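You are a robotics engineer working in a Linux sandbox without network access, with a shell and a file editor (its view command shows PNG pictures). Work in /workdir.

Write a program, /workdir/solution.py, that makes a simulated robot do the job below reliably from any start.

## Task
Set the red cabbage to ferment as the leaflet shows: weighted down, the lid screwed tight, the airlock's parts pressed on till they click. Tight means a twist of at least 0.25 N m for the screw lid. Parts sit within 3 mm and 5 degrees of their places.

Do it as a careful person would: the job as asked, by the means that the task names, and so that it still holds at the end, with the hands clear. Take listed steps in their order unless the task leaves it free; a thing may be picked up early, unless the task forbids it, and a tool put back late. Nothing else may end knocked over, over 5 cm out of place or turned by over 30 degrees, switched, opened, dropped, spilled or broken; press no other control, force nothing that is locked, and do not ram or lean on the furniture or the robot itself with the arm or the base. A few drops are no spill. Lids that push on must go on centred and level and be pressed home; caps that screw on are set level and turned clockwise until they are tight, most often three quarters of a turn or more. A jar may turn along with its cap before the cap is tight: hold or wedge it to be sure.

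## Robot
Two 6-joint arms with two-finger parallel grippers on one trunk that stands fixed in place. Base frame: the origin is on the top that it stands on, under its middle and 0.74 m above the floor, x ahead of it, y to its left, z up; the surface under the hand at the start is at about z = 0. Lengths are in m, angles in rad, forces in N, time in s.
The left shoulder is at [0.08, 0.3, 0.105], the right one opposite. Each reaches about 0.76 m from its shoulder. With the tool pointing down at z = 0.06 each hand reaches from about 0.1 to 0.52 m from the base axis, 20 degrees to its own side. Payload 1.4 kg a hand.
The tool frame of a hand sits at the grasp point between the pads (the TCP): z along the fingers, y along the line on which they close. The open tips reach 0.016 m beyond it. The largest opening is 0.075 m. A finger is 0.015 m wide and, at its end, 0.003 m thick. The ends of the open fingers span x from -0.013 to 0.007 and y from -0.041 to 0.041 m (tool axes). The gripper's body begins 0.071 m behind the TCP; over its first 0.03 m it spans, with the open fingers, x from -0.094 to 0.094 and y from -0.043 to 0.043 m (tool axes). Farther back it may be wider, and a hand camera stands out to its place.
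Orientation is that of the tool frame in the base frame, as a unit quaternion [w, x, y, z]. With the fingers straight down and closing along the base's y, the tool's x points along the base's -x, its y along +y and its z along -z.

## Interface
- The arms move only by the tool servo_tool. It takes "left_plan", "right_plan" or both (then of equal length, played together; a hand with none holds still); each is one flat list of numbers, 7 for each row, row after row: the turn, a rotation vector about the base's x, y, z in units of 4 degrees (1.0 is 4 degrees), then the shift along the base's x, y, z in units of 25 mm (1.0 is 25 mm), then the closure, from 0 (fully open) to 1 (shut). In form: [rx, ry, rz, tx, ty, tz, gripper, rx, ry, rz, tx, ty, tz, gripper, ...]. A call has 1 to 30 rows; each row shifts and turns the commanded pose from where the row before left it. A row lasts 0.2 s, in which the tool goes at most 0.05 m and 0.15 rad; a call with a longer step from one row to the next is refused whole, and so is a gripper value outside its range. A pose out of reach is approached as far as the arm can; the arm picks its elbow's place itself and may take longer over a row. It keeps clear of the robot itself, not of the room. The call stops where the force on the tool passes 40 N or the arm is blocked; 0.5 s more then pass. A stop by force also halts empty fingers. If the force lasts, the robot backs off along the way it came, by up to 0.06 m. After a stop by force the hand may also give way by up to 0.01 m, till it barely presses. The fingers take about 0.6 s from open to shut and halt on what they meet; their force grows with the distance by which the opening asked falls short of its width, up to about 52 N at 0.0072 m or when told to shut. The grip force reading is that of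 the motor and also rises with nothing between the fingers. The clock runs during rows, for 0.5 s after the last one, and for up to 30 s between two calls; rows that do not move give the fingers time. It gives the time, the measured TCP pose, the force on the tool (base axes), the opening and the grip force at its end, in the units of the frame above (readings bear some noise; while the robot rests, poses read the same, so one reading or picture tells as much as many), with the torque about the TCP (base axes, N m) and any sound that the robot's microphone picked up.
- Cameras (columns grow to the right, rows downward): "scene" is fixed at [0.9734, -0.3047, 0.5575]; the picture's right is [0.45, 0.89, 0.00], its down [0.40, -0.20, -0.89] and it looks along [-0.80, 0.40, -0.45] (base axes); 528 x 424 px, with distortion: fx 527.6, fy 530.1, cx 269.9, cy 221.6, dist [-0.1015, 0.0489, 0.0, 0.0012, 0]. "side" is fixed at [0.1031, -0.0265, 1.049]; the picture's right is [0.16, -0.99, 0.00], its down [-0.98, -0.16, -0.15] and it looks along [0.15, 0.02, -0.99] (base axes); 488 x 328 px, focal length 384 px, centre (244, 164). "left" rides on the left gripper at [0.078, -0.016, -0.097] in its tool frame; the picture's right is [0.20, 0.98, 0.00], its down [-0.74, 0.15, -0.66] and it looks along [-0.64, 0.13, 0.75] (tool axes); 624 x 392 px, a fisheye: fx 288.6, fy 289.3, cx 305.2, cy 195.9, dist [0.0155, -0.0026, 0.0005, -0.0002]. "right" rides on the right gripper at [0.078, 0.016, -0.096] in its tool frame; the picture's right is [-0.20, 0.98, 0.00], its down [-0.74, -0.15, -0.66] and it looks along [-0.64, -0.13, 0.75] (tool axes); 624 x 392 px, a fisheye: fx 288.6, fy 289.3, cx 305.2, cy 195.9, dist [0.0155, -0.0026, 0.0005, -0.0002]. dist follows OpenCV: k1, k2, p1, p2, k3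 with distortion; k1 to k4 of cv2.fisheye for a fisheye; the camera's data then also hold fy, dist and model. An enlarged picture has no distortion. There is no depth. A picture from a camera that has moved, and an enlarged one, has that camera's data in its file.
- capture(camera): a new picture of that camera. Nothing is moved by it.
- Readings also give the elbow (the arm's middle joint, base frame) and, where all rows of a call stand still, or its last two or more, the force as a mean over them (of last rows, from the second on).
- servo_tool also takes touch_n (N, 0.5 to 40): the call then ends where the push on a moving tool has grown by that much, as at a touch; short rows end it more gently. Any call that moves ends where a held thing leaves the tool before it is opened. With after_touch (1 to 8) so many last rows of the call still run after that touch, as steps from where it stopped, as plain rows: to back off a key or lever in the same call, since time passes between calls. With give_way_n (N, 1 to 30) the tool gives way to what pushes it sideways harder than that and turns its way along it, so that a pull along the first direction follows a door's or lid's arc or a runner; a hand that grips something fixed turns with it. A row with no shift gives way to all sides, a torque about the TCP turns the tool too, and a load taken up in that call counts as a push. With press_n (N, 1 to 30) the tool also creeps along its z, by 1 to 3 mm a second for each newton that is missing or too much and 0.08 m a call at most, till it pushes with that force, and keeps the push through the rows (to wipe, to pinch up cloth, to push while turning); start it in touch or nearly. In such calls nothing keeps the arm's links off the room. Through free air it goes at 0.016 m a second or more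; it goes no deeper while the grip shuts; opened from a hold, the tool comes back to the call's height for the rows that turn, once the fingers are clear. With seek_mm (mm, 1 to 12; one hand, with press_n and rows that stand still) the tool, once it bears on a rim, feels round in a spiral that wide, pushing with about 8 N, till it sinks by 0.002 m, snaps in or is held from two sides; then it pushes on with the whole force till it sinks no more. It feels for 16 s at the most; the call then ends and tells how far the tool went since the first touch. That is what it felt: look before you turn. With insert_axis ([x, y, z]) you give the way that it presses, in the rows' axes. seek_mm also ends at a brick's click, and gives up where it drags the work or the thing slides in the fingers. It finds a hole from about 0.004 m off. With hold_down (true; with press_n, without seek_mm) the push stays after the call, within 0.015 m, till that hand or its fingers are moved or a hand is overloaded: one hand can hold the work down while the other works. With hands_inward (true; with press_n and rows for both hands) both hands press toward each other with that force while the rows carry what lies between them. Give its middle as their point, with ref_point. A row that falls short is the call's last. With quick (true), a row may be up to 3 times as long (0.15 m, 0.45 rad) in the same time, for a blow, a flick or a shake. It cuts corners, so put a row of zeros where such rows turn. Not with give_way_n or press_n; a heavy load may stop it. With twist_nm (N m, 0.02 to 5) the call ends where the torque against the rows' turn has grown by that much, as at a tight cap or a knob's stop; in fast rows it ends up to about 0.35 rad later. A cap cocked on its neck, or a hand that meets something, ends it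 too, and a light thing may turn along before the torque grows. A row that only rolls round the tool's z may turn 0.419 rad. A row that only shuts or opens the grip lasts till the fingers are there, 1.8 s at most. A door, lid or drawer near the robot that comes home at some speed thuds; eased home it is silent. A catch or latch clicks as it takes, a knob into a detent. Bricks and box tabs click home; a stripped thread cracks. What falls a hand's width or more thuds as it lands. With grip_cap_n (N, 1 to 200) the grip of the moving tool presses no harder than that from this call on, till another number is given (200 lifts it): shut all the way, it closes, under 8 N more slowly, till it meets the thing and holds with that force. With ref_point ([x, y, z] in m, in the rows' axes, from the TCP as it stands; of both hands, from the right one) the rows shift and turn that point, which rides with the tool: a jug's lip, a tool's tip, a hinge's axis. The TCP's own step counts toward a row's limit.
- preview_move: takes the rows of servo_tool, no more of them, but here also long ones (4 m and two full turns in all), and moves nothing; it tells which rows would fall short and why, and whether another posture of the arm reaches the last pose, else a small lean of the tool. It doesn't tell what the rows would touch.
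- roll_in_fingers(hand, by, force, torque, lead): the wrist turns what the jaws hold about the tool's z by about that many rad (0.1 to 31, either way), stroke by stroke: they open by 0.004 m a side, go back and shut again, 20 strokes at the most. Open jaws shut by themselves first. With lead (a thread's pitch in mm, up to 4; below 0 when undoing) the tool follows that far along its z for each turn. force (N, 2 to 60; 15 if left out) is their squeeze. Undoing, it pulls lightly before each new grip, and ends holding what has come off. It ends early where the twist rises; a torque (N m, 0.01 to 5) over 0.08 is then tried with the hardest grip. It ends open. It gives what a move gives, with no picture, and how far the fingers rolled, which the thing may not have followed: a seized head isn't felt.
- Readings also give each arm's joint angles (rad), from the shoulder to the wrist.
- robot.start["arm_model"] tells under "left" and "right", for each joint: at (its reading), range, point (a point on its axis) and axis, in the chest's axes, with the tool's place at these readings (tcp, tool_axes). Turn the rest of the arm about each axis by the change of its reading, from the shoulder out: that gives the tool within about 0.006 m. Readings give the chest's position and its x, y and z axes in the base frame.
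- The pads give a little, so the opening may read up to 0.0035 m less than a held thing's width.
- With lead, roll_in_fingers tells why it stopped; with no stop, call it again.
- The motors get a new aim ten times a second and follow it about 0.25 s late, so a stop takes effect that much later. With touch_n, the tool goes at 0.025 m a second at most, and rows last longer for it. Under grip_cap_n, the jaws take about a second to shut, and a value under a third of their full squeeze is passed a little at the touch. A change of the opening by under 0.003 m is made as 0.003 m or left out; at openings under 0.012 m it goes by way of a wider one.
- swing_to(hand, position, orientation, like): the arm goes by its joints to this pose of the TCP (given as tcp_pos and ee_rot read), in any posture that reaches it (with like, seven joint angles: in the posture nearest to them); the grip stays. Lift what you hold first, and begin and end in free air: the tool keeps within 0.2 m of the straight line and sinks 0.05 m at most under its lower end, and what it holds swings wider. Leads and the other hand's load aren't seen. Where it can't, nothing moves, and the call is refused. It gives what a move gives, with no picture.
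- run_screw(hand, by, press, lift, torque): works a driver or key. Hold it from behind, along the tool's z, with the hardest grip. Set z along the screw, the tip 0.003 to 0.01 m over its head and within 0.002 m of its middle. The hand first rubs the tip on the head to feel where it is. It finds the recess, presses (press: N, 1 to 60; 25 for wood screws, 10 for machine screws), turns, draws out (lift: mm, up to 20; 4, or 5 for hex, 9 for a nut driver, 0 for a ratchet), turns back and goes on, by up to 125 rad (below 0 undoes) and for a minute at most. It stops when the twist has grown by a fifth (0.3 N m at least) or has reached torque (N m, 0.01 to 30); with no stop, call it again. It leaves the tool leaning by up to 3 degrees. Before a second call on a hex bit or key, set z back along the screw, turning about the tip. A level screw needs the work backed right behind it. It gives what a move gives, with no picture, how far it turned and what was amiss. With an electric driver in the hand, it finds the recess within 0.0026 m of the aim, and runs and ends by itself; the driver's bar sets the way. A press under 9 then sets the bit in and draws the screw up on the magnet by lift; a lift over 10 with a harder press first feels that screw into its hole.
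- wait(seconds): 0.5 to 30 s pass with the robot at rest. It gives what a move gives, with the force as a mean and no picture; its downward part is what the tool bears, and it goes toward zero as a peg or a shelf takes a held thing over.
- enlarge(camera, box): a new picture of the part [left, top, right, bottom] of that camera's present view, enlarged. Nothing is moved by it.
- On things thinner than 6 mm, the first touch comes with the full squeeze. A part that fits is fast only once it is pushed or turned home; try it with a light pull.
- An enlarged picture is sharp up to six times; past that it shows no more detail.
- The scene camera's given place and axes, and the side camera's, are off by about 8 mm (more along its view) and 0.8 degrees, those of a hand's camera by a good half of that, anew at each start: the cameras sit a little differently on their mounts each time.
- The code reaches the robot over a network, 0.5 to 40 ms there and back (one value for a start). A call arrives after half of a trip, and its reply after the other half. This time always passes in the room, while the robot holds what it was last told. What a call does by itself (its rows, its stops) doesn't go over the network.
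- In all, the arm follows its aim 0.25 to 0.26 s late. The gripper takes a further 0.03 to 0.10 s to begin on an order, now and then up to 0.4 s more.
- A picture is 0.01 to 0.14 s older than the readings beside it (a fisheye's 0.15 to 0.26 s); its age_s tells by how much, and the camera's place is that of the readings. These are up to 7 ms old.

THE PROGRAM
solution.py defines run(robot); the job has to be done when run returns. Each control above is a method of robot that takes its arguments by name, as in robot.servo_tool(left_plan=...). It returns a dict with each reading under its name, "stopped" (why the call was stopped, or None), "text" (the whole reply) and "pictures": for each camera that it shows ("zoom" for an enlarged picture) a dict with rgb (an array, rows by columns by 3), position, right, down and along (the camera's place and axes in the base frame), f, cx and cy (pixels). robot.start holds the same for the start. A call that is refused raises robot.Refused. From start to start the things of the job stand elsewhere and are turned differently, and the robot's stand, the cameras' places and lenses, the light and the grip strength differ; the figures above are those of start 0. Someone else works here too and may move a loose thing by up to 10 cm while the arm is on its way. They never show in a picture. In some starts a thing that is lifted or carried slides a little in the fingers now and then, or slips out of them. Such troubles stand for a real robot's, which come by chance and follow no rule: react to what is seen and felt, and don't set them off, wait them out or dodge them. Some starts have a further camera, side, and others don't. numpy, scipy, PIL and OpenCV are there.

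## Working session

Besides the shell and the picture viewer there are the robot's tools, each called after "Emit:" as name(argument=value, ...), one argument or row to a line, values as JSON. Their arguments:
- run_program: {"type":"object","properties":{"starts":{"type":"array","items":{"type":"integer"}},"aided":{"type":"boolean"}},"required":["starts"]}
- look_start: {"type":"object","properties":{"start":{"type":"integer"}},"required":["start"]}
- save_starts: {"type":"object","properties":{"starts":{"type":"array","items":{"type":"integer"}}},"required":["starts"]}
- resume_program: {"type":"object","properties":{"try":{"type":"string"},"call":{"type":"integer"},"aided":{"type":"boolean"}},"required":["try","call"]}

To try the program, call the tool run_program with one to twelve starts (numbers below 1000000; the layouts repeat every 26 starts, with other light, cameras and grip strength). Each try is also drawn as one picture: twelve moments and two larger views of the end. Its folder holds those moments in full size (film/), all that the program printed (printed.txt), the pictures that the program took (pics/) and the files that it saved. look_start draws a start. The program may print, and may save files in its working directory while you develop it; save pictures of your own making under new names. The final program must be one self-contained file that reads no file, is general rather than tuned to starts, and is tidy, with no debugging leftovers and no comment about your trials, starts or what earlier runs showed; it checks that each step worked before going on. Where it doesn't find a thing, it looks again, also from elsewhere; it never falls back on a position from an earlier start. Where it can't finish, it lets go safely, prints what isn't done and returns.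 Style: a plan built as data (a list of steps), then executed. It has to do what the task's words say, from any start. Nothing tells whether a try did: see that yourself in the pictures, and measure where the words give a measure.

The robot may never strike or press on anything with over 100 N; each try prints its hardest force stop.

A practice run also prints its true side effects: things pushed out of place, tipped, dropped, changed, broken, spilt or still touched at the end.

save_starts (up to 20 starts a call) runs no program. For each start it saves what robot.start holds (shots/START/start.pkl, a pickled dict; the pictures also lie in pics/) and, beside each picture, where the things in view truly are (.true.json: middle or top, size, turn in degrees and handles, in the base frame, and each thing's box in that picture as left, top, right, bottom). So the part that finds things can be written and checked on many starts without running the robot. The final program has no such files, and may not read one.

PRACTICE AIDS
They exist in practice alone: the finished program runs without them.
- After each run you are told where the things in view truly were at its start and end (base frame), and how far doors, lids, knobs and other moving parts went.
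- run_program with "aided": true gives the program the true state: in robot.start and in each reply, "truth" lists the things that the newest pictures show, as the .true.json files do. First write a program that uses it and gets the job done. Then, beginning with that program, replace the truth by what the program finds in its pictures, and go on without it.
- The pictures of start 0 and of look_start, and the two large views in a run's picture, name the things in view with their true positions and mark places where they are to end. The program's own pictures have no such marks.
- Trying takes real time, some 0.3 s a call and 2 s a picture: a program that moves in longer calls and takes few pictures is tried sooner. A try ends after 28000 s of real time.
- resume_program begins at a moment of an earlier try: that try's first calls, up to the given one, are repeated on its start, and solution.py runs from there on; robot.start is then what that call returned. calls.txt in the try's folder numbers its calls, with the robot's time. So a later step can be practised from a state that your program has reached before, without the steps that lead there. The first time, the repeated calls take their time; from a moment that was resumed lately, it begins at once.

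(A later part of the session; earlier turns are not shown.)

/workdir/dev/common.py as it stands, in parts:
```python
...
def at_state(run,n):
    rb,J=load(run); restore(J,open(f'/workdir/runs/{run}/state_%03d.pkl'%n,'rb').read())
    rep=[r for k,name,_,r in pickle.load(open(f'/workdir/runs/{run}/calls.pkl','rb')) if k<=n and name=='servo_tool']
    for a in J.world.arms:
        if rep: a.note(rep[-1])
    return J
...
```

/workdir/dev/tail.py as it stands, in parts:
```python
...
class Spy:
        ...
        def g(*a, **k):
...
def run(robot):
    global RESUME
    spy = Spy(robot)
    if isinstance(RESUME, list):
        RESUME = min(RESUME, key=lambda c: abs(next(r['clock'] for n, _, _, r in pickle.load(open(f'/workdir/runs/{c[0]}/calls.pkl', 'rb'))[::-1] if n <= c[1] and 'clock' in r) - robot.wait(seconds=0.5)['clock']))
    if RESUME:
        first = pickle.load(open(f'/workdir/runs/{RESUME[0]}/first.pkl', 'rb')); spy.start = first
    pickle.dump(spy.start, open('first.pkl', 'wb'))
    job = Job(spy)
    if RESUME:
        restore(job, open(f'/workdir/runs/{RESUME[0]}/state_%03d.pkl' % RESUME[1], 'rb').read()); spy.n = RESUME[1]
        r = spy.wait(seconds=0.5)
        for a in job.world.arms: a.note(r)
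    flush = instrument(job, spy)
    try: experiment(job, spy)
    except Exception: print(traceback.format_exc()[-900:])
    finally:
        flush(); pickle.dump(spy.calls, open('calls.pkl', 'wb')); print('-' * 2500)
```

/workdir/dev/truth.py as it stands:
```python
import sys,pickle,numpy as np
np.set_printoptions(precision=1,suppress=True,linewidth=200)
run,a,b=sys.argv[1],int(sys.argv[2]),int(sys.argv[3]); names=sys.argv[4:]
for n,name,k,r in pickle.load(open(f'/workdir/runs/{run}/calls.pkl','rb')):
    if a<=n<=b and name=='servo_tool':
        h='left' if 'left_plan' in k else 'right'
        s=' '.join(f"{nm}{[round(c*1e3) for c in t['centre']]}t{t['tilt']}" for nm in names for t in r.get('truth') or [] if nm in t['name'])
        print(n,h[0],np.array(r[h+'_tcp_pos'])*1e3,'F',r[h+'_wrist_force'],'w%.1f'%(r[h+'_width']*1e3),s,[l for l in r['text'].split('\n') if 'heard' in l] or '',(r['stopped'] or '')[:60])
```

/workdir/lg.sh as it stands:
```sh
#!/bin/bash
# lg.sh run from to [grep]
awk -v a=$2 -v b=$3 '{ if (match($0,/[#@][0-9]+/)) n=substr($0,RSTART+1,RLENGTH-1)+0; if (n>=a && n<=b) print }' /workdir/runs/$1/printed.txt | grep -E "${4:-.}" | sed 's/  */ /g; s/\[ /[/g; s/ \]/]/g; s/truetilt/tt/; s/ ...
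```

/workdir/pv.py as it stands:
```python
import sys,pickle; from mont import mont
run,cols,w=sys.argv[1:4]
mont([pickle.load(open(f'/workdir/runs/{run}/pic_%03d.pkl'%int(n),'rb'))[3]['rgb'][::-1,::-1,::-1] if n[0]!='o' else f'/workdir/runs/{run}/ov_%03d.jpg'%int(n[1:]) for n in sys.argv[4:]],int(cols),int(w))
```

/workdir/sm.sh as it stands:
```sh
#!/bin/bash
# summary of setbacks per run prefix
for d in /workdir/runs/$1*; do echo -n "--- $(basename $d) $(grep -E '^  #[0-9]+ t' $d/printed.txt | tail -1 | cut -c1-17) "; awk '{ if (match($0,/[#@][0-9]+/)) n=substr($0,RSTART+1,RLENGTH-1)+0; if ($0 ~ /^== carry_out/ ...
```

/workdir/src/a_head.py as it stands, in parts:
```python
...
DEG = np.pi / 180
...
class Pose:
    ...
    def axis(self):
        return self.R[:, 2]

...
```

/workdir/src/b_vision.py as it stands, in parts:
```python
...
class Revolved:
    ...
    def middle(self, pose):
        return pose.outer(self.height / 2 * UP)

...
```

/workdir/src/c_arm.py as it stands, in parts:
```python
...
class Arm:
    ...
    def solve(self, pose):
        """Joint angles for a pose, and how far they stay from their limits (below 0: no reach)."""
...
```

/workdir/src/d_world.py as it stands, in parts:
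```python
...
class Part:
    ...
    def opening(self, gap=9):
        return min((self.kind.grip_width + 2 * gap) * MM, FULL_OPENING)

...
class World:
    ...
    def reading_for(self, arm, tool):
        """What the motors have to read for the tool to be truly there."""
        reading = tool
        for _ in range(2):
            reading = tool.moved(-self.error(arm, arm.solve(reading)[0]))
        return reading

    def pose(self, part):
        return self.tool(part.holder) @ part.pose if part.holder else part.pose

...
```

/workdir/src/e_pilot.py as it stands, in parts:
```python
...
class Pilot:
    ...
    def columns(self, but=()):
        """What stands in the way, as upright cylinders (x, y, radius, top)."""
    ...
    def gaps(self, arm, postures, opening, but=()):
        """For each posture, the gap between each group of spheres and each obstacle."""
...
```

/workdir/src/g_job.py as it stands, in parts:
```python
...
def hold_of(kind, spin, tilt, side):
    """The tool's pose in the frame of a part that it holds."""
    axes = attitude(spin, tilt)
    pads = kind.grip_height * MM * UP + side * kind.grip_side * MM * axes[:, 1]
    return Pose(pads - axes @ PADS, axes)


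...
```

```bash
cd /workdir && sed -i "s/print('-' \* 2500)/print(' ' * 2500 + '.')/" dev/tail.py && ./sm.sh 027 | sed -E 's/(plat|weig|gask|lid|ring|bung|cup|floa|cap)@[0-9]+ //g' | cut -c1-130 | awk '/^---/{printf "\n%s",$0;next}{sub(/^ +/,""); printf " %s",$0}'; echo; ./lg.sh 027_start54 30 60 | cut -c1-200 | head -50
```

```text
--- 027_start52   #616 t1067/1976 [THUD68]  !!68 dropped on purpose weight 1  !!141 stopped in row 6 (left hand): the held thing left the tool; the commanded pose is now the measured one  !!177 the gasket sits askew on the jar [THUD328]  !!328 stopped in row 12 (left hand): the held thing left the tool; the commanded pose is now the measured one [THUD383]  !!383 dropped on purpose bung  !!402 stopped in row 1 (right hand): the force on the tool passed its limit at 40 N (the readings are from after the stop); the  !!417 the fingers missed the bung  !!419 the hand did not get there  !!438 the bung lay awkwardly and had to be moved first  !!444 the bung is not where it was  !!474 the bung has to be gripped anew  !!485 the bung is not where it was  !!505 the bung is not seen on the lid  !!554 the bung is nowhere to be seen  !!604 the bung is nowhere to be seen  !!612 no hand reaches the bung Not done: bung, cup, float, cap
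--- 027_start53   #407 t734/1587  [THUD61]  !!61 dropped on purpose weight 1  !!322 the bung is caught on the lid [THUD367]  !!367 dropped on purpose cup  !!383 no hand reaches the cup  !!385 no hand reaches the cup  !!387 no hand reaches the cup  !!389 no hand reaches the cup  !!391 no hand reaches the cup  !!393 no hand reaches the cup  !!395 no hand reaches the cup  !!397 no hand reaches the cup  !!399 no hand reaches the cup  !!401 no hand reaches the cup  !!403 no hand reaches the cup Not done: cup, float, cap
--- 027_start54   #53 t113/428 l  [THUD32]  !!32 dropped on purpose plate  !!49 no hand reaches the plate  !!49 no hand reaches the plate  !!49 no hand reaches the plate  !!49 no hand reaches the plate  !!49 no hand reaches the plate  !!49 no hand reaches the plate  !!49 no hand reaches the plate  !!49 no hand reaches the plate  !!49 no hand reaches the plate  !!49 no hand reaches the plate  !!49 no hand reaches the plate Not done: plate, weight 1, weight 2, gasket, lid, ring, bung, cup, float, cap
--- 027_start55   #520 t655/1387   !!275 the ring lay awkwardly and had to be moved first [THUD286]  !!286 dropped on purpose ring  !!347 the bung is caught on the lid [THUD393]  !!393 dropped on purpose cup  !!424 the cup has to be gripped anew  !!484 the cap has moved Done.
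--- 027_start56   #446 t594/1313   !!145 dropped on purpose lid [THUD339]  !!339 dropped on purpose cup Done.
--- 027_start57   #525 t654/1425  [THUD66]  !!66 dropped on purpose weight 1  !!188 the lid is caught on the jar  !!206 the lid is caught on the jar [THUD430]  !!430 dropped on purpose float  !!450 the float lay awkwardly and had to be moved first  !!456 the float has moved Done.
--- 027_start58   #372 t506/1264   !!122 dropped on purpose gasket  !!139 stopped in row 8 (left hand): the held thing left the tool; the commanded pose is now the measured one [THUD361]  !!361 dropped on purpose cup  !!368 no hand reaches the cup  !!368 no hand reaches the cup  !!368 no hand reaches the cup  !!368 no hand reaches the cup  !!368 no hand reaches the cup  !!368 no hand reaches the cup  !!368 no hand reaches the cup  !!368 no hand reaches the cup  !!368 no hand reaches the cup  !!368 no hand reaches the cup  !!368 no hand reaches the cup Not done: cup, float, cap
--- 027_start59   #510 t638/1345  [THUD40]  !!40 dropped on purpose plate  !!351 the bung is caught on the lid [THUD429]  !!429 dropped on purpose float Done.
--- 027_start60   #494 t660/1353   !!38 the plate has moved [THUD107]  !!107 dropped on purpose weight 2 [THUD371]  !!371 dropped on purpose cup  !!401 the cup has to be gripped anew Done.
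--- 027_start61   #490 t624/1312   !!88 stopped in row 3 (left hand): the held thing left the tool; the commanded pose is now the measured one [THUD283]  !!283 dropped on purpose ring [THUD392]  !!392 dropped on purpose float  !!411 the float lay awkwardly and had to be moved first  !!416 the float has moved Done.
 #30 l n3 d[-0.2 0.1 15.] r[-0. -0. 0.] -> [440.1 181.2 64.7] w9.0/31 F[-0.2 -0.9 -3.1] 
 #32 l n11 d[-17.9 -22. 169.8] r[-0.1 -0.1 -2.8] -> [422.4 158.1 236.2] w14.8/0 F[-2.4 0.7 -3.8] 
 T drop plate 9 [422.4 158.1 236.2]
!! SETBACK in carry_out dropped on purpose plate
Setback with the plate: dropped on purpose plate
== carry_out after #32 plate cpu 11
== recover after #32 plate cpu 11
 #33 l n6 d[0. 0. 0.] r[0. 0. 0.] -> [421.4 158.8 235.3] w0.0/36 F[-2.2 0.3 -3.8] 
 #35 l n19 d[-197. 105.1 -18.3] r[16. -0.7 -18.1] -> [222.6 263.9 217.7] w74.5/0 F[1.4 -1.9 2.9] 
 @36 fingers True [-0.5 2.7 2.]
 @36 l jar ok s0.58 x2  at[360.1 63. 11.8] lean[0. 0.] err[-1.9 -7. -0.5] tt 0
 @36 l weight 1 ok s0.70 x1  at[366.5 284.9 12.1] lean[0. 0.] err[-1.5 -8.1 -0.6] tt 0
 @36 l weight 2 MISS s0.54 x0  at[451.2 285.5 12.] lean[0. 0.] err[-1.8 -8.5 -0.7] tt 0
 @36 l gasket ok s0.89 x0  at[285.4 176.1 11.9] lean[0. 0.] err[-1.6 -8.9 -0.3] tt 0
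 @36 l ring ok s0.60 x2  at[274.8 286. 12.1] lean[0. 0.] err[-1.2 -9. -0.2] tt 0
 #39 r n13 d[-47.7 -152.5 -31.4] r[-17.2 4.3 -16.4] -> [215.2 -260.2 215.] w74.9/0 F[0.5 2.6 2.4] 
 @40 fingers True [-0.1 -1.8 3.4]
 @40 r lid ok s0.67 x1  at[438.2 -164.6 11.9] lean[0. 0.] err[5.2 18.4 -0.2] tt 0
 @40 r bung ok s0.62 x0  at[262. -142.6 26.] lean[0. 0.] err[3. 11.4 -0.] tt 0
 @40 r cup ok s0.68 x3  at[264.9 -199.7 19.1] lean[0. 0.] err[5.9 11.3 -0.4] tt 0
 @40 r float ok s0.75 x0  at[344.9 -215.4 12.] lean[0. 0.] err[6.9 14.6 -0.5] tt 0
 @40 r cap ok s0.68 x1  at[335.6 -134.7 12.1] lean[0. 0.] err[2.6 14.3 -0.] tt 0
 #42 l n21 d[4.6 61.4 -6.7] r[24.4 -1.5 -39.3] -> [226.2 324.5 210.9] w74.5/0 F[-0.8 -0.2 1.8] 
 @43 fingers True [-0.5 2.7 2.1]
 @43 l weight 1 ok s0.68 x1  at[366.4 285.2 12.2] lean[0. 0.] err[-1.6 -7.8 -0.5] tt 0
 @43 l weight 2 ok s0.60 x0  at[451.2 285.5 12.1] lean[0. 0.] err[-1.8 -8.5 -0.6] tt 0
 @43 l gasket ok s0.91 x1  at[284.6 176.8 11.9] lean[0. 0.] err[-2.4 -8.2 -0.3] tt 0
 @43 l ring ok s0.79 x0  at[274.2 286.9 12.] lean[0. 0.] err[-1.8 -8.1 -0.2] tt 0
 @44 l plate ok s0.57 x1  at[337. 101.1 51.1] lean[2.9 -2.2] err[-95.9 -86.7 38.4] tt 0
 #46 r n13 d[46.3 151.2 32.] r[17.4 -4.2 16.] -> [261.1 -112.6 247.3] w74.9/0 F[-2. -3. -4.9] 
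== choose_grasp after #46 left cpu 17
== choose_grasp after #46 left cpu 21
 #48 l n30 d[-14.4 -142.3 38.2] r[-50.3 2.1 39.5] -> [214.2 185.3 248.6] w74.5/0 F[0.1 2.5 -4.1] 
 #49 l n2 d[0. 0. 0.] r[0. 0. 0.] -> [214.1 184.8 248.9] w74.5/0 F[0.2 1.5 -3.2] 
== choose_grasp after #49 right cpu 25
== choose_grasp after #49 right cpu 28
!! SETBACK in carry_out no hand reaches the plate
Setback with the plate: no hand reaches the plate
== carry_out after #49 plate cpu 35
== choose_grasp after #49 left cpu 35
== choose_grasp after #49 left cpu 38
== choose_grasp after #49 right cpu 42
== choose_grasp after #49 right cpu 46
!! SETBACK in carry_out no hand reaches the plate
Setback with the plate: no hand reaches the plate
== carry_out after #49 plate cpu 52
== choose_grasp after #49 left cpu 52
== choose_grasp after #49 left cpu 55
== choose_grasp after #49 right cpu 60
== choose_grasp after #49 right cpu 63
```

```bash
cd /workdir && W=170 ./lg.sh 027_start52 383 510 'bung (ok|MISS)|grasp [lr]|SETBACK in carry|#(40[0-2]|41[5-9]|43[3-8]|47[0-9]) |SEAT' | grep -v '^==' ; python3 dev/truth.py 027_start52 383 616 bung | cut -c1-150 | head -30
```

```text
!! SETBACK in carry_out dropped on purpose bung
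 @388 r bung ok s0.63 x0  at[287.7 -51.4 18.8] lean[-10.7 56.3] err[2.3 0.3 -4.8] tt 90
 grasp right tilt 110 spin -24
 @392 r bung ok s0.60 x8  at[286.6 -50.8 22.4] lean[-9.5 56.5] err[1.4 1. -1.4] tt 90
 @394 r bung ok s0.62 x1  at[286.9 -50.8 22.9] lean[-9.2 56.6] err[1.9 1.1 -0.9] tt 90
 #400 r n1 d[-1.5 -1.4 -0.8] r[-0.1 0.1 0.1] -> [282.9 -26.1 37.] w45.1/0 F[-4.5 -3.4 24.3] 
 #401 r n1 d[-1.5 -1.2 -0.6] r[-0.1 0.1 0.1] -> [281.8 -25.1 37.8] w45.1/0 F[-3. -3.9 22.1] 
 #402 r n2 d[0. 0. 0.] r[0. 0. 0.] -> [282.2 -24.6 40.] w34.9/0 F[-2.3 -3.2 8.4] {'grip_cap_n': 30} stopped in row 1 (right hand): the force on the tool passed its limit 
!! SETBACK in carry_out stopped in row 1 (right hand): the force on the tool passed its limit at 40 N (the readings are from after the stop); the commanded pose is now th
 grasp right tilt 120 spin -24
 @406 r bung ok s0.61 x8  at[287. -51. 23.1] lean[-8.4 56.7] err[2.1 0.9 -0.8] tt 90
 @408 r bung ok s0.64 x5  at[286.1 -49.8 23.4] lean[-7.9 56.7] err[1.3 2.1 -0.5] tt 90
 #415 r n2 d[-1.9 -3.9 -2.4] r[-1. 0.7 -0.1] -> [284.2 -24.3 38.1] w43.5/0 F[-1.6 2.4 13.8] 
 #416 r n2 d[0. 0. 0.] r[0. 0. 0.] -> [279.1 -31.2 31.2] w0.0/1 F[-1.1 3.5 7.5] {'grip_cap_n': 30} 
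 #417 r n1 d[0. 0. 0.] r[0. 0. 0.] -> [291. -28.9 39.] w43.2/0 F[3. 3. 10.9] 
!! SETBACK in carry_out the fingers missed the bung
 #419 r n25 d[-69.6 -233. 172.6] r[-7.9 18.2 -53.3] -> [199.7 -287.4 188.] w75.0/0 F[1.1 2.1 0.4] 
!! SETBACK in carry_out the hand did not get there
 @423 r bung ok s0.63 x0  at[290.2 -60. 14.3] lean[-18.8 50.8] err[2.9 1.6 -4.4] tt 71
 grasp right tilt 110 spin -0
 @427 r bung ok s0.63 x2  at[289. -60. 16.7] lean[-18.7 50.7] err[1.7 1.5 -2.] tt 71
 @429 r bung ok s0.65 x0  at[289.2 -59.9 17.] lean[-18.7 50.7] err[1.9 1.6 -1.7] tt 71
 #433 r n6 d[-0.9 -0.7 40.1] r[0. -0. -0.] -> [282.8 -40.7 70.5] w19.6/29 F[0.5 0.4 -3.9] 
 #435 r n17 d[130.9 -142.3 6.] r[11.1 -0.6 -52.8] -> [412.1 -184.5 77.5] w19.6/29 F[4.7 0.6 0.2] 
 #436 r n7 d[1.9 1.7 -38.] r[0.3 -0.3 0.] -> [412.9 -182.7 41.6] w19.6/28 F[0.3 -0.5 2.9] 
 #437 r n1 d[0. 0. 0.] r[0. 0. 0.] -> [413.2 -182.2 41.1] w43.7/0 F[-2.8 -0.8 2.3] 
 #438 r n5 d[-0.8 -0.1 30.] r[0. -0. -0.] -> [414.7 -182.7 71.] w43.7/0 F[2.7 0.7 -1.3] 
!! SETBACK in carry_out the bung lay awkwardly and had to be moved first
 grasp right tilt 60 spin 0
 @442 r bung MISS s0.17 x21  at[404.7 -197.9 18.4] lean[26.8 41.9] err[-2.2 -5.4 0.8] tt 90
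 @442 r bung MISS s0.13 x16  at[404.7 -197.9 18.4] lean[26.8 41.9] err[-2.2 -5.4 0.8] tt 90
 @444 r bung ok s0.57 x0  at[407.6 -194.2 21.9] lean[31.6 47.8] err[1.8 -0.3 -2.2] tt 90
!! SETBACK in carry_out the bung is not where it was
 grasp right tilt 70 spin -24
 @448 r bung ok s0.54 x1  at[406.6 -194.9 22.5] lean[31.4 47.9] err[0.8 -1. -1.5] tt 90
 @450 r bung ok s0.53 x1  at[406.1 -194.3 22.3] lean[31.3 48.] err[0.2 -0.4 -1.8] tt 90
 @464 l bung ok s0.76 x6  at[332.6 68.2 223.7] lean[-4.1 -5.] err[1.7 -2. 0.6] tt 8
 @465 r bung ok s0.56 x3  at[332.8 69.1 224.1] lean[-4.3 -4.4] err[1.9 -0.9 1.] tt 8
 @468 l bung ok s0.69 x2  at[333. 63.1 213.1] lean[-0.7 -0.5] err[3.8 -2. 0.1] tt 2
 @469 r bung ok s0.72 x6  at[333.5 62.8 213.] lean[-1.1 -0.6] err[4.2 -2.3 0.] tt 2
 #470 r n2 d[1.3 0.9 -7.6] r[-0.6 1.1 0.2] -> [329.8 59.8 238.3] w24.1/32 F[-2. -1.1 0.2] 
 #471 r n5 d[-0. 0.2 -12.4] r[-0. 0. -0.] -> [329.8 61.1 230.] w24.1/31 F[-0.8 -1.8 8.1] 
 @472 l bung ok s0.82 x0  at[334.3 64.8 198.9] lean[-0.6 -1.] err[3.2 -2.5 -0.1] tt 1
 @473 r bung ok s0.76 x0  at[334.9 64.7 199.] lean[-0.9 -1.3] err[3.6 -2.6 0.] tt 1
 #474 r n3 d[-0. 0. -5.] r[0. -0. -0.] -> [331.3 62.4 228.7] w23.2/28 F[-1.1 -1.6 9.6] 
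!! SETBACK in carry_out the bung has to be gripped anew
 #475 r n6 d[0. 0. 0.] r[0. 0. 0.] -> [331.3 62.5 228.7] w23.2/28 F[-2.3 -2. 8.5] 
 #476 r n1 d[0. 0. 0.] r[0. 0. 0.] -> [331.2 61.8 230.] w38.2/0 F[-0.7 -0.1 -0.3] 
 #477 r n4 d[-0.2 -0.3 18.2] r[0. -0. 0.] -> [329.9 60. 238.3] w38.2/0 F[-3.7 -3.9 -5.1] 
 @478 l bung MISS s0.19 x46  at[333.6 64.1 188.9] lean[-0. -0.] err[-0.4 -3.9 -7.1] tt 31
 @478 l bung MISS s0.34 x31  at[333.6 64.1 188.9] lean[-0. -0.] err[-0.4 -3.9 -7.1] tt 31
 @479 r bung MISS s0.23 x4  at[333.6 64. 188.9] lean[-0. -0.] err[-0.4 -4. -7.1] tt 31
 @479 r bung MISS s0.39 x16  at[333.6 64. 188.9] lean[-0. -0.] err[-0.4 -4. -7.1] tt 31
 @480 l bung MISS s0.32 x25  at[333.5 63.9 188.9] lean[-0. -0.] err[-0.5 -4.1 -7.1] tt 31
 @480 l bung MISS s0.28 x11  at[333.5 63.9 188.9] lean[-0. -0.] err[-0.5 -4.1 -7.1] tt 31
 @481 r bung ok s0.65 x17  at[326.5 50.6 176.9] lean[0.6 1.5] err[-7.3 -17. -19.1] tt 31
 SEAT bung False [-12. 14.9 1.6]
 grasp right tilt 40 spin 25
 @485 r bung MISS s0.20 x42  at[326.5 50.6 176.9] lean[0.6 1.5] err[-7.3 -17. -19.1] tt 31
 @485 r bung MISS s0.10 x25  at[326.5 50.6 176.9] lean[0.6 1.5] err[-7.3 -17. -19.1] tt 31
!! SETBACK in carry_out the bung is not where it was
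 @502 l bung MISS s0.14 x4  at[325.9 52.2 177.2] lean[0.6 1.5] err[-8. -15.5 -18.8] tt 31
 @502 l bung MISS s0.24 x9  at[325.9 52.2 177.2] lean[0.6 1.5] err[-8. -15.5 -18.8] tt 31
 @503 r bung MISS s0.04 x2  at[325.5 51.9 177.2] lean[0.6 1.5] err[-8.4 -15.7 -18.8] tt 31
 @503 r bung MISS s0.12 x8  at[325.5 51.9 177.2] lean[0.6 1.5] err[-8.4 -15.7 -18.8] tt 31
 @504 l bung MISS s0.14 x2  at[325.7 51.7 177.2] lean[0.6 1.5] err[-8.2 -15.9 -18.8] tt 31
 @504 l bung MISS s0.33 x10  at[325.7 51.7 177.2] lean[0.6 1.5] err[-8.2 -15.9 -18.8] tt 31
 @505 r bung MISS s0.39 x47  at[325.6 51.7 177.2] lean[0.6 1.5] err[-8.3 -16. -18.8] tt 31
 @505 r bung MISS s0.18 x32  at[325.6 51.7 177.2] lean[0.6 1.5] err[-8.3 -16. -18.8] tt 31
!! SETBACK in carry_out the bung is not seen on the lid
383 r [300.7 -17.3 280. ] F [0.5, 1.2, 1.7] w30.6 bung[283, -40, 24]t86 ['heard: thud'] 
384 r [300.4 -15.5 279.3] F [0.6, -0.5, -0.6] w0.0 bung[283, -39, 24]t90  
386 r [ 222.8 -262.9  212.1] F [0.6, 0.6, 3.1] w74.5 bung[283, -39, 24]t90  
391 r [279.9 -29.9  71.3] F [-2.8, -3.4, -0.4] w45.7 bung[283, -39, 24]t90  
393 r [281.3 -24.3  51.4] F [0.1, 0.0, 2.6] w45.7 bung[283, -39, 24]t90  
395 r [282.8 -26.   41.8] F [-2.3, -2.0, 11.7] w45.6 bung[283, -39, 24]t90  
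396 r [283.9 -25.2  41.2] F [-5.1, -5.8, 21.0] w45.4 bung[283, -39, 24]t90  
397 r [284.2 -25.1  38.7] F [-7.2, -2.8, 21.4] w45.4 bung[283, -39, 24]t90  
398 r [283.7 -25.5  38.3] F [-6.0, -2.1, 22.2] w45.3 bung[283, -39, 24]t90  
399 r [282.9 -25.9  37.2] F [-4.4, -4.7, 22.6] w45.1 bung[283, -39, 24]t90  
400 r [282.9 -26.1  37. ] F [-4.5, -3.4, 24.3] w45.1 bung[283, -39, 24]t90  
401 r [281.8 -25.1  37.8] F [-3.0, -3.9, 22.1] w45.1 bung[283, -39, 24]t90  
402 r [282.2 -24.6  40. ] F [-2.3, -3.2, 8.4] w34.9 bung[283, -39, 24]t90  stopped in row 1 (right hand): the force on the tool passed 
405 r [280.3 -32.8  74.5] F [1.8, 3.8, 1.8] w43.9 bung[283, -39, 24]t90  
407 r [282.3 -27.4  46.7] F [-0.3, -0.4, 3.3] w43.9 bung[283, -39, 24]t90  
409 r [282.5 -23.   40.7] F [-0.1, -3.2, 6.2] w43.9 bung[283, -39, 24]t90  
410 r [283.9 -21.   40.5] F [-4.2, -6.1, 11.1] w43.8 bung[283, -39, 24]t90  
411 r [285.2 -22.5  40.2] F [0.1, -0.7, 11.7] w43.7 bung[283, -39, 24]t90  
412 r [285.1 -23.   39.7] F [-2.0, -0.8, 14.4] w43.7 bung[283, -39, 24]t90  
413 r [284.6 -23.   38.8] F [-2.4, -2.5, 15.6] w43.7 bung[283, -39, 24]t90  
414 r [283.3 -23.5  38.3] F [1.1, 1.5, 13.5] w43.5 bung[283, -39, 24]t90  
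415 r [284.2 -24.3  38.1] F [-1.6, 2.4, 13.8] w43.5 bung[283, -39, 24]t90  
416 r [279.1 -31.2  31.2] F [-1.1, 3.5, 7.5] w0.0 bung[283, -49, 22]t68  
417 r [291.  -28.9  39. ] F [3.0, 3.0, 10.9] w43.2 bung[284, -50, 22]t70  
419 r [ 199.7 -287.4  188. ] F [1.1, 2.1, 0.4] w75.0 bung[283, -50, 23]t71  
421 r [ 215.4 -261.1  210.1] F [0.5, -1.3, 0.8] w75.0 bung[283, -50, 23]t71  
426 r [287.3 -44.5  73.2] F [-1.5, -0.6, 0.7] w43.0 bung[283, -50, 23]t71  
428 r [284.9 -41.6  46.9] F [-0.4, -0.1, 3.7] w43.0 bung[283, -50, 23]t71  
430 r [282.2 -40.4  34.4] F [0.9, -1.8, 2.4] w43.0 bung[283, -50, 23]t71  
431 r [283.7 -41.3  34. ] F [-2.0, -0.2, 1.6] w43.0 bung[283, -50, 23]t71  
```

```bash
cd /workdir && python3 pv.py 027_start52 4 330 o399 o401 o412 o414 o428 o430 o443 o444 o453 o455 o474 o479 2>&1 | tail -3; ls runs/027_start52/ov_* | sed 's/.*ov_//; s/.jpg//' | awk '$1>383 && $1<510' | tr '\n' ' '
```

```text
    s=min(w/i.shape[1],h/i.shape[0]); i=cv2.resize(i,(int(i.shape[1]*s),int(i.shape[0]*s)),interpolation=cv2.INTER_AREA if s<1 else cv2.INTER_CUBIC)
            ^^^^^^^
AttributeError: 'NoneType' object has no attribute 'shape'
387 388 392 394 406 408 422 423 427 429 442 443 444 448 450 464 465 468 469 472 473 478 479 480 481 485 488 491 494 497 498 502 503 504 505 508 509 
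```

```bash
cd /workdir && python3 pv.py 027_start52 4 320 o388 o392 o394 o408 o450 o472 o478 o481 2>&1 | tail -3; python3 dev/truth.py 027_start52 470 478 bung | cut -c1-150;  W=200 ./lg.sh 027_start52 417 421
```

```text
470 r [329.8  59.8 238.3] F [-2.0, -1.1, 0.2] w24.1 bung[331, 66, 220]t1  
471 r [329.8  61.1 230. ] F [-0.8, -1.8, 8.1] w24.1 bung[331, 67, 212]t1  
474 r [331.3  62.4 228.7] F [-1.1, -1.6, 9.6] w23.2 bung[332, 67, 212]t5  
475 r [331.3  62.5 228.7] F [-2.3, -2.0, 8.5] w23.2 bung[332, 67, 212]t5  
476 r [331.2  61.8 230. ] F [-0.7, -0.1, -0.3] w38.2 bung[334, 68, 209]t31  
477 r [329.9  60.  238.3] F [-3.7, -3.9, -5.1] w38.2 bung[334, 68, 209]t31  
 #417 r n1 d[0. 0. 0.] r[0. 0. 0.] -> [291. -28.9 39.] w43.2/0 F[3. 3. 10.9] 
!! SETBACK in take the fingers missed the bung
!! SETBACK in carry_out the fingers missed the bung
Setback with the bung: the fingers missed the bung
== carry_out after #417 bung cpu 93
 #419 r n25 d[-69.6 -233. 172.6] r[-7.9 18.2 -53.3] -> [199.7 -287.4 188.] w75.0/0 F[1.1 2.1 0.4] 
!! SETBACK in carry_out the hand did not get there
Setback with the bung: the hand did not get there
== carry_out after #419 bung cpu 93
 #421 r n9 d[21.7 25.5 23.6] r[-1.3 -9.1 0.1] -> [215.4 -261.1 210.1] w75.0/0 F[0.5 -1.3 0.8] 
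```

View /workdir/pics/m.png

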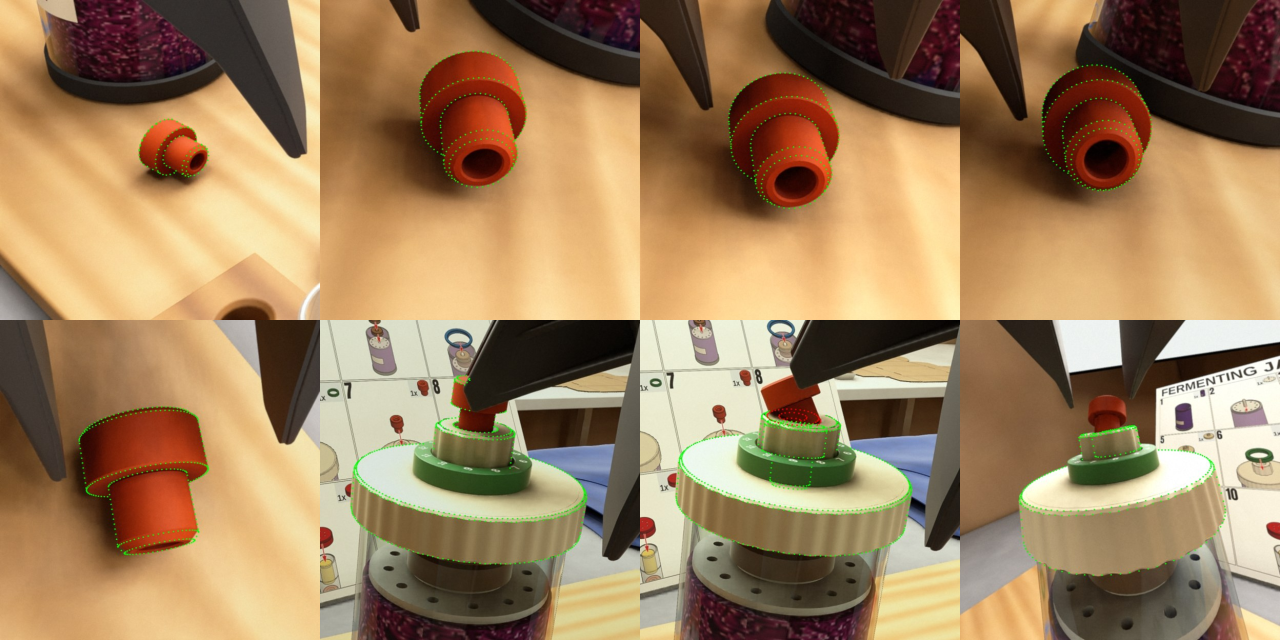

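```bash
cd /workdir && W=150 ./lg.sh 027_start58 361 372 'ok|MISS' | tail -8;  W=150 ./lg.sh 027_start53 367 386 'cup (ok|MISS)|preview' | tail -4; cat /tmp/f_a.txt /tmp/f_b.txt | sed 's/weight 1/weight/' | awk '{ $6=""; print }' | grep -v ' 0 -$' | sed -E 's/ y-?[0-9]+//g' | sort -k3,3 -s | cut -c1-60 | paste - - | column -t -s$'\t'; python3 - <<'EOF'
import cv2,glob,numpy as np
a=[cv2.imread(sorted(glob.glob(f'/workdir/runs/027_start{s}/ov_*.jpg'))[k]) for s in (58,53) for k in (-2,-1)]
cv2.imwrite('/workdir/pics/m.png',np.hstack([cv2.resize(i,(350,350),interpolation=cv2.INTER_AREA) for i in a]))
EOF
```

```text
 @365 r float MISS s0.65 x28  at[314.5 -222.8 12.] lean[0. 0.] err[-8.5 5.2 -0.5] tt 0
 @365 r cap ok s0.66 x0  at[307.4 -142. 12.] lean[0. 0.] err[0.4 -1. -0.1] tt 0
 @366 r cup ok s0.62 x1  at[335.7 28.1 68.8] lean[-53.5 20.5] err[21.6 230.2 30.4] tt 106
 @378 r cup ok s0.61 x0  at[124.3 -360.3 21.2] lean[56.7 8.1] err[2.5 3.9 3.9] tt 90bash: column: command not found
```

View /workdir/pics/m.png

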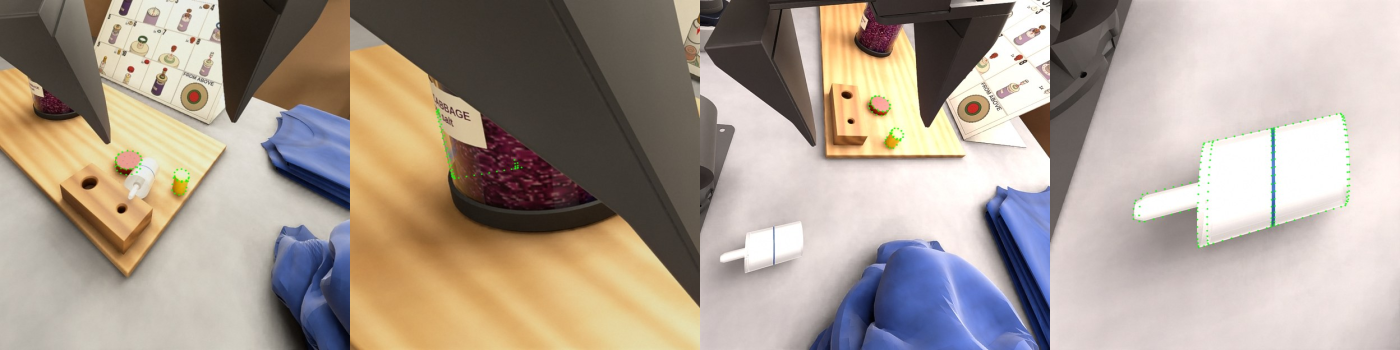

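```bash
cd /workdir && cat /tmp/f_a.txt /tmp/f_b.txt | sed 's/weight 1/weight/' | awk '{ $6=""; print }' | grep -v ' 0 -$' | sed -E 's/ y-?[0-9]+//g' | sort -k3,3 -s | cut -c1-52 | paste -d'|' - - -; cd dev; cat > r1.py <<'EOF'
from common import *
J=at_state('027_start53',383); w=J.world; arm=w.arms[1]; part=w.parts['cup']; print(arm.low,arm.high,part.shape.middle(part.pose)-arm.foot)
rows=[]
for tilt in np.arange(-180,180,10)*DEG:
  for spin in np.arange(0,360,12)*DEG:
    tool=part.pose@hold_of(part.kind,spin,tilt,0)
    if tool.axis[2]>-.45: continue
    q,room=arm.solve(w.reading_for(arm,tool)); g=J.pilot.gaps(arm,[q],part.opening(),[part,*w.arms])[0]
    rows.append((min(room*100,g.min()*1e3),tilt/DEG,np.arcsin(tool.R[2,1])/DEG,room*100,g.min()*1e3,g.argmin(),*q))
print(np.array(sorted(rows,reverse=True)[:6])); print(len(J.pilot.columns([part])))
EOF
python3 r1.py
```

```text
0 167 cap T0 out  5 s0.83 e[ 3 -5 0] l1|0 174 cap T0 out  5 s0.87 e[ 3 -4 -3] l1|0 179 cap T0 out  1 s0.82 e[-12 -3 2] l1
0 182 cap T0 out  5 s0.75 e[-2 1 1] l3|1 171 cap T0 out  5 s0.82 e[ 6 7 -2] l0|1 180 cap T0 out  6 s0.88 e[ 6 8 -3] l1
1 185 cap T0 out  4 s0.86 e[ 7 3 -5] l4|1 189 cap T0 out  4 s0.71 e[ 5 14 0] l1|2 170 cap T0 out  2 s0.53 e[-35 77 -4] l15
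2 174 cap T0 out  7 s0.86 e[-3 4 0] l1|2 181 cap T0 out  5 s0.89 e[-3 3 -5] l1|2 184 cap T0 out  4 s0.90 e[ 4 -14 -4] l3
2 188 cap T0 out  4 s0.69 e[ 0 5 -2] l2|3 246 cap T0 out  3 s0.82 e[ 2 -2 1] l1|3 255 cap T0 out  4 s0.91 e[ 3 0 -4] l2
3 264 cap T0 out  3 s0.74 e[ 3 -1 2] l3|4 184 cap T0 out  2 s0.43 e[-28 145 -12] l25|4 189 cap T0 out  6 s0.84 e[-4 -5 0] l1
4 193 cap T0 out  2 s0.51 e[-37 164 -5] l26|4 196 cap T0 out  4 s0.88 e[-2 -3 -4] l1|4 200 cap T0 out  4 s0.46 e[-32 147 -6] l19
4 205 cap T0 out  5 s0.66 e[-2 -2 -1] l1|5 170 cap T0 out  1 s0.68 e[-35 81 25] l10|5 174 cap T0 out  8 s0.83 e[ 4 7 -2] l0
5 182 cap T0 out  7 s0.88 e[-2 5 -3] l1|5 185 cap T0 out  4 s0.48 e[-47 82 -11] l17|5 190 cap T0 out  5 s0.76 e[-2 6 -6] l11
6 280 cap T0 out  4 s0.84 e[ 4 1 -1] l1|6 289 cap T0 out  4 s0.86 e[-3 -5 0] l3|6 298 cap T0 out  3 s0.74 e[-3 3 1] l2
7 169 cap T0 out  2 s0.67 e[ -6 138 -7] l9|7 173 cap T0 out  7 s0.83 e[ 2 -7 2] l2|7 180 cap T0 out  6 s0.87 e[ 1 -3 -4] l2
7 188 cap T0 out  3 s0.82 e[ 2 2 -4] l11|0 164 gasket T0 out  4 s0.90 e[ 5 -1 0] l0|0 167 gasket T0 out  2 s0.47 e[ 212 -568 2] l35
0 171 gasket T0 out  4 s0.92 e[ 4 0 -2] l0|0 174 gasket T0 out  2 s0.74 e[ 223 -591 -6] l43|0 179 gasket T0 out  2 s0.92 e[ 2 -8 0] l0
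1 167 gasket T9 in  2 s0.87 e[ 1 11 -1] l9 => s0.84 |1 171 gasket T9 out  2 s0.55 e[ 210 -553 -11] l40|1 176 gasket T9 in  3 s0.88 e[ 2 11 -1] l9 => s0.86 
1 185 gasket T9 in  2 s0.84 e[ 6 12 1] l8 => -|2 170 gasket T0 out  2 s0.89 e[ 2 -1 -1] l0|2 174 gasket T0 out  2 s0.50 e[ 187 -562 2] l36
2 178 gasket T0 out  2 s0.92 e[ 0 2 -2] l1|2 184 gasket T0 out  1 s0.95 e[-3 -6 0] l1|3 243 gasket T0 out  3 s0.89 e[ 1 1 -1] l0
3 255 gasket T0 out  1 s0.48 e[ 231 -581 3] l48|3 261 gasket T0 out  3 s0.94 e[ 3 -1 0] l0|4 184 gasket T0 out  4 s0.89 e[ 3 -6 -1] l0
4 193 gasket T0 out  2 s0.91 e[ 1 -3 -5] l1|4 196 gasket T0 out  1 s0.66 e[ 199 -606 7] l36|4 200 gasket T0 out  3 s0.90 e[-2 -8 -1] l2
5 170 gasket T0 out  2 s0.79 e[3 2 0] l0|5 178 gasket T0 out  2 s0.87 e[ 2 1 -2] l0|5 185 gasket T0 out  2 s0.96 e[2 1 0] l2
0 164 plate T0 out  4 s0.77 e[ 7 1 -2] l0|0 167 plate T0 out  1 s0.46 e[ 79 -607 -6] l32|0 171 plate T0 out  6 s0.78 e[ 7 -2 -3] l1
0 174 plate T0 out  1 s0.38 e[-325 -450 -11] l30|0 179 plate T0 out  3 s0.72 e[-150 -42 -25] l3|1 167 plate T0 out  4 s0.72 e[ 3 10 -3] l1
1 171 plate T0 out  1 s0.41 e[-101 -283 -15] l24|1 176 plate T0 out  5 s0.75 e[ 3 11 -1] l1|1 185 plate T0 out  3 s0.65 e[-71 -87 24] l10
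1 189 plate T0 out  2 s0.45 e[-103 -80 8] l10|2 170 plate T0 out  3 s0.75 e[ 4 0 -3] l1|2 178 plate T0 out  11 s0.92 e[ -99 -100 6] l9
2 184 plate T0 out  4 s0.79 e[-3 -3 -3] l1|2 188 plate T0 out  1 s0.57 e[ 101 -290 13] l22|3 243 plate T0 out  5 s0.79 e[ 3 -2 -3] l0
3 252 plate T0 out  4 s0.81 e[ 5 -3 -5] l0|3 261 plate T0 out  7 s0.91 e[3 2 0] l0|4 184 plate T10 out  4 s0.75 e[ 6 -6 -3] l11
4 193 plate T10 out  5 s0.87 e[-176 -75 5] l12|4 200 plate T10 in  3 s0.89 e[-177 -72 9] l12 => -|4 205 plate T10 out  1 s0.41 e[-172 -80 11] l10
5 170 plate T0 out  6 s0.78 e[ 7 2 -3] l1|5 174 plate T0 out  2 s0.75 e[ 76 -311 20] l33|5 178 plate T0 out  6 s0.82 e[ 5 1 -4] l2
5 185 plate T0 out  4 s0.78 e[ 4 1 -3] l1|0 164 ring T0 out  1 s0.62 e[ 3 -2 1] l1|0 171 ring T0 out  1 s0.71 e[ 4 -1 -1] l1
1 167 ring T0 out  1 s0.58 e[ 1 12 0] l1|1 176 ring T0 out  1 s0.54 e[ 2 12 0] l1|2 170 ring T0 out  4 s0.64 e[0 0 0] l0
2 178 ring T0 out  3 s0.77 e[0 1 0] l1|3 243 ring T0 out  1 s0.80 e[ 4 -3 -4] l0|3 252 ring T0 out  1 s0.76 e[ 2 -4 -5] l1
3 261 ring T0 out  1 s0.77 e[ 2 -2 0] l2|4 184 ring T0 out  1 s0.71 e[ 3 -5 -1] l1|4 193 ring T0 out  1 s0.86 e[ 2 -3 -4] l1
5 170 ring T14 in  1 s0.81 e[ 5 1 -3] l13 => s0.85 e|5 178 ring T14 in  1 s0.44 e[ 4 2 -6] l7 => s0.86 e[|5 185 ring T14 in  1 s0.86 e[ 2 0 -2] l13 => -
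0 164 weight T0 out  6 s0.77 e[-73 1 -2] l0|0 167 weight T0 out  3 s0.66 e[ 52 -718 -2] l30|0 171 weight T0 out  5 s0.77 e[-75 4 0] l1
0 179 weight T0 out  1 s0.54 e[-170 -432 -3] l13|0 182 weight T0 out  4 s0.48 e[-411 -306 17] l24|1 167 weight T0 out  1 s0.49 e[-89 -93 0] l1
1 176 weight T0 out  5 s0.54 e[-89 -91 0] l1|1 180 weight T0 out  2 s0.55 e[ -86 -395 -31] l8|1 185 weight T0 out  1 s0.49 e[-403 -296 17] l7
1 189 weight T0 out  1 s0.46 e[-405 -305 10] l28|2 170 weight T0 out  7 s0.83 e[-86 2 0] l1|2 174 weight T0 out  1 s0.57 e[-148 -303 -9] l24
2 178 weight T0 out  7 s0.87 e[-88 4 -1] l1|2 184 weight T0 out  1 s0.47 e[-113 -420 -7] l12|3 243 weight T0 out  2 s0.78 e[-84 -8 -3] l0
3 246 weight T0 out  1 s0.47 e[-119 -421 -27] l4|3 252 weight T0 out  5 s0.65 e[-86 -8 -2] l1|3 255 weight T0 out  2 s0.54 e[-114 -411 -28] l10
3 261 weight T0 out  2 s0.61 e[-322 -263 17] l23|3 264 weight T0 out  2 s0.49 e[-207 -451 -13] l26|4 184 weight T0 out  3 s0.74 e[-67 -83 0] l1
4 193 weight T0 out  5 s0.69 e[-65 -82 -5] l2|4 196 weight T0 out  5 s0.41 e[ 46 -755 -3] l34|4 205 weight T0 out  2 s0.56 e[-398 -311 13] l27
5 170 weight T0 out  2 s0.79 e[-85 2 -3] l1|5 174 weight T0 out  2 s0.55 e[ 76 -662 -1] l28|5 178 weight T0 out  8 s0.68 e[-88 2 -1] l1
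5 182 weight T0 out  2 s0.47 e[-119 -416 -20] l12|5 190 weight T0 out  3 s0.43 e[-125 -425 -29] l15|6 277 weight T0 out  7 s0.75 e[-123 -219 2] l17
6 280 weight T0 out  1 s0.59 e[ 54 -725 -2] l35|6 286 weight T0 out  6 s0.57 e[ -72 -129 -4] l0|6 295 weight T0 out  3 s0.72 e[ -68 -129 0] l1
6 298 weight T0 out  2 s0.62 e[-397 -311 17] l23|7 169 weight T0 out  8 s0.77 e[-44 -56 -1] l1|7 173 weight T0 out  6 s0.60 e[-116 -276 20] l8
7 177 weight T0 out  8 s0.81 e[-46 -55 -2] l2|7 180 weight T0 out  5 s0.55 e[ -98 -295 15] l9|7 184 weight T0 out  2 s0.60 e[-371 -277 12] l21
7 188 weight T0 out  2 s0.63 e[-365 -284 19] l17||
[-2.6 -1.5  0.3 -1.5  0.  -2.1] [3.  2.1 3.1 1.5 3.1 2.1] [ 0.1 -0.1  0. ]
[[-25.3  80.  -59.8  35.4 -25.3  11.    0.6   0.2   2.5   1.1   2.4   0.8]
 [-25.6  70.  -59.8  29.1 -25.6  11.    0.5   0.3   2.4   1.2   2.3   0.8]
 [-28.2  90.  -59.8  39.8 -28.2  30.    0.7   0.1   2.6   1.1   2.4   0.9]
 [-29.7  80.  -47.8  42.6 -29.7  11.    0.5   0.    2.5   1.1   2.3   0.6]
 [-29.9  70.  -47.8  36.7 -29.9  11.    0.4   0.2   2.4   1.1   2.3   0.6]
 [-30.4  60.  -47.8  29.3 -30.4  11.    0.3   0.3   2.3   1.2   2.2   0.6]]
25
```

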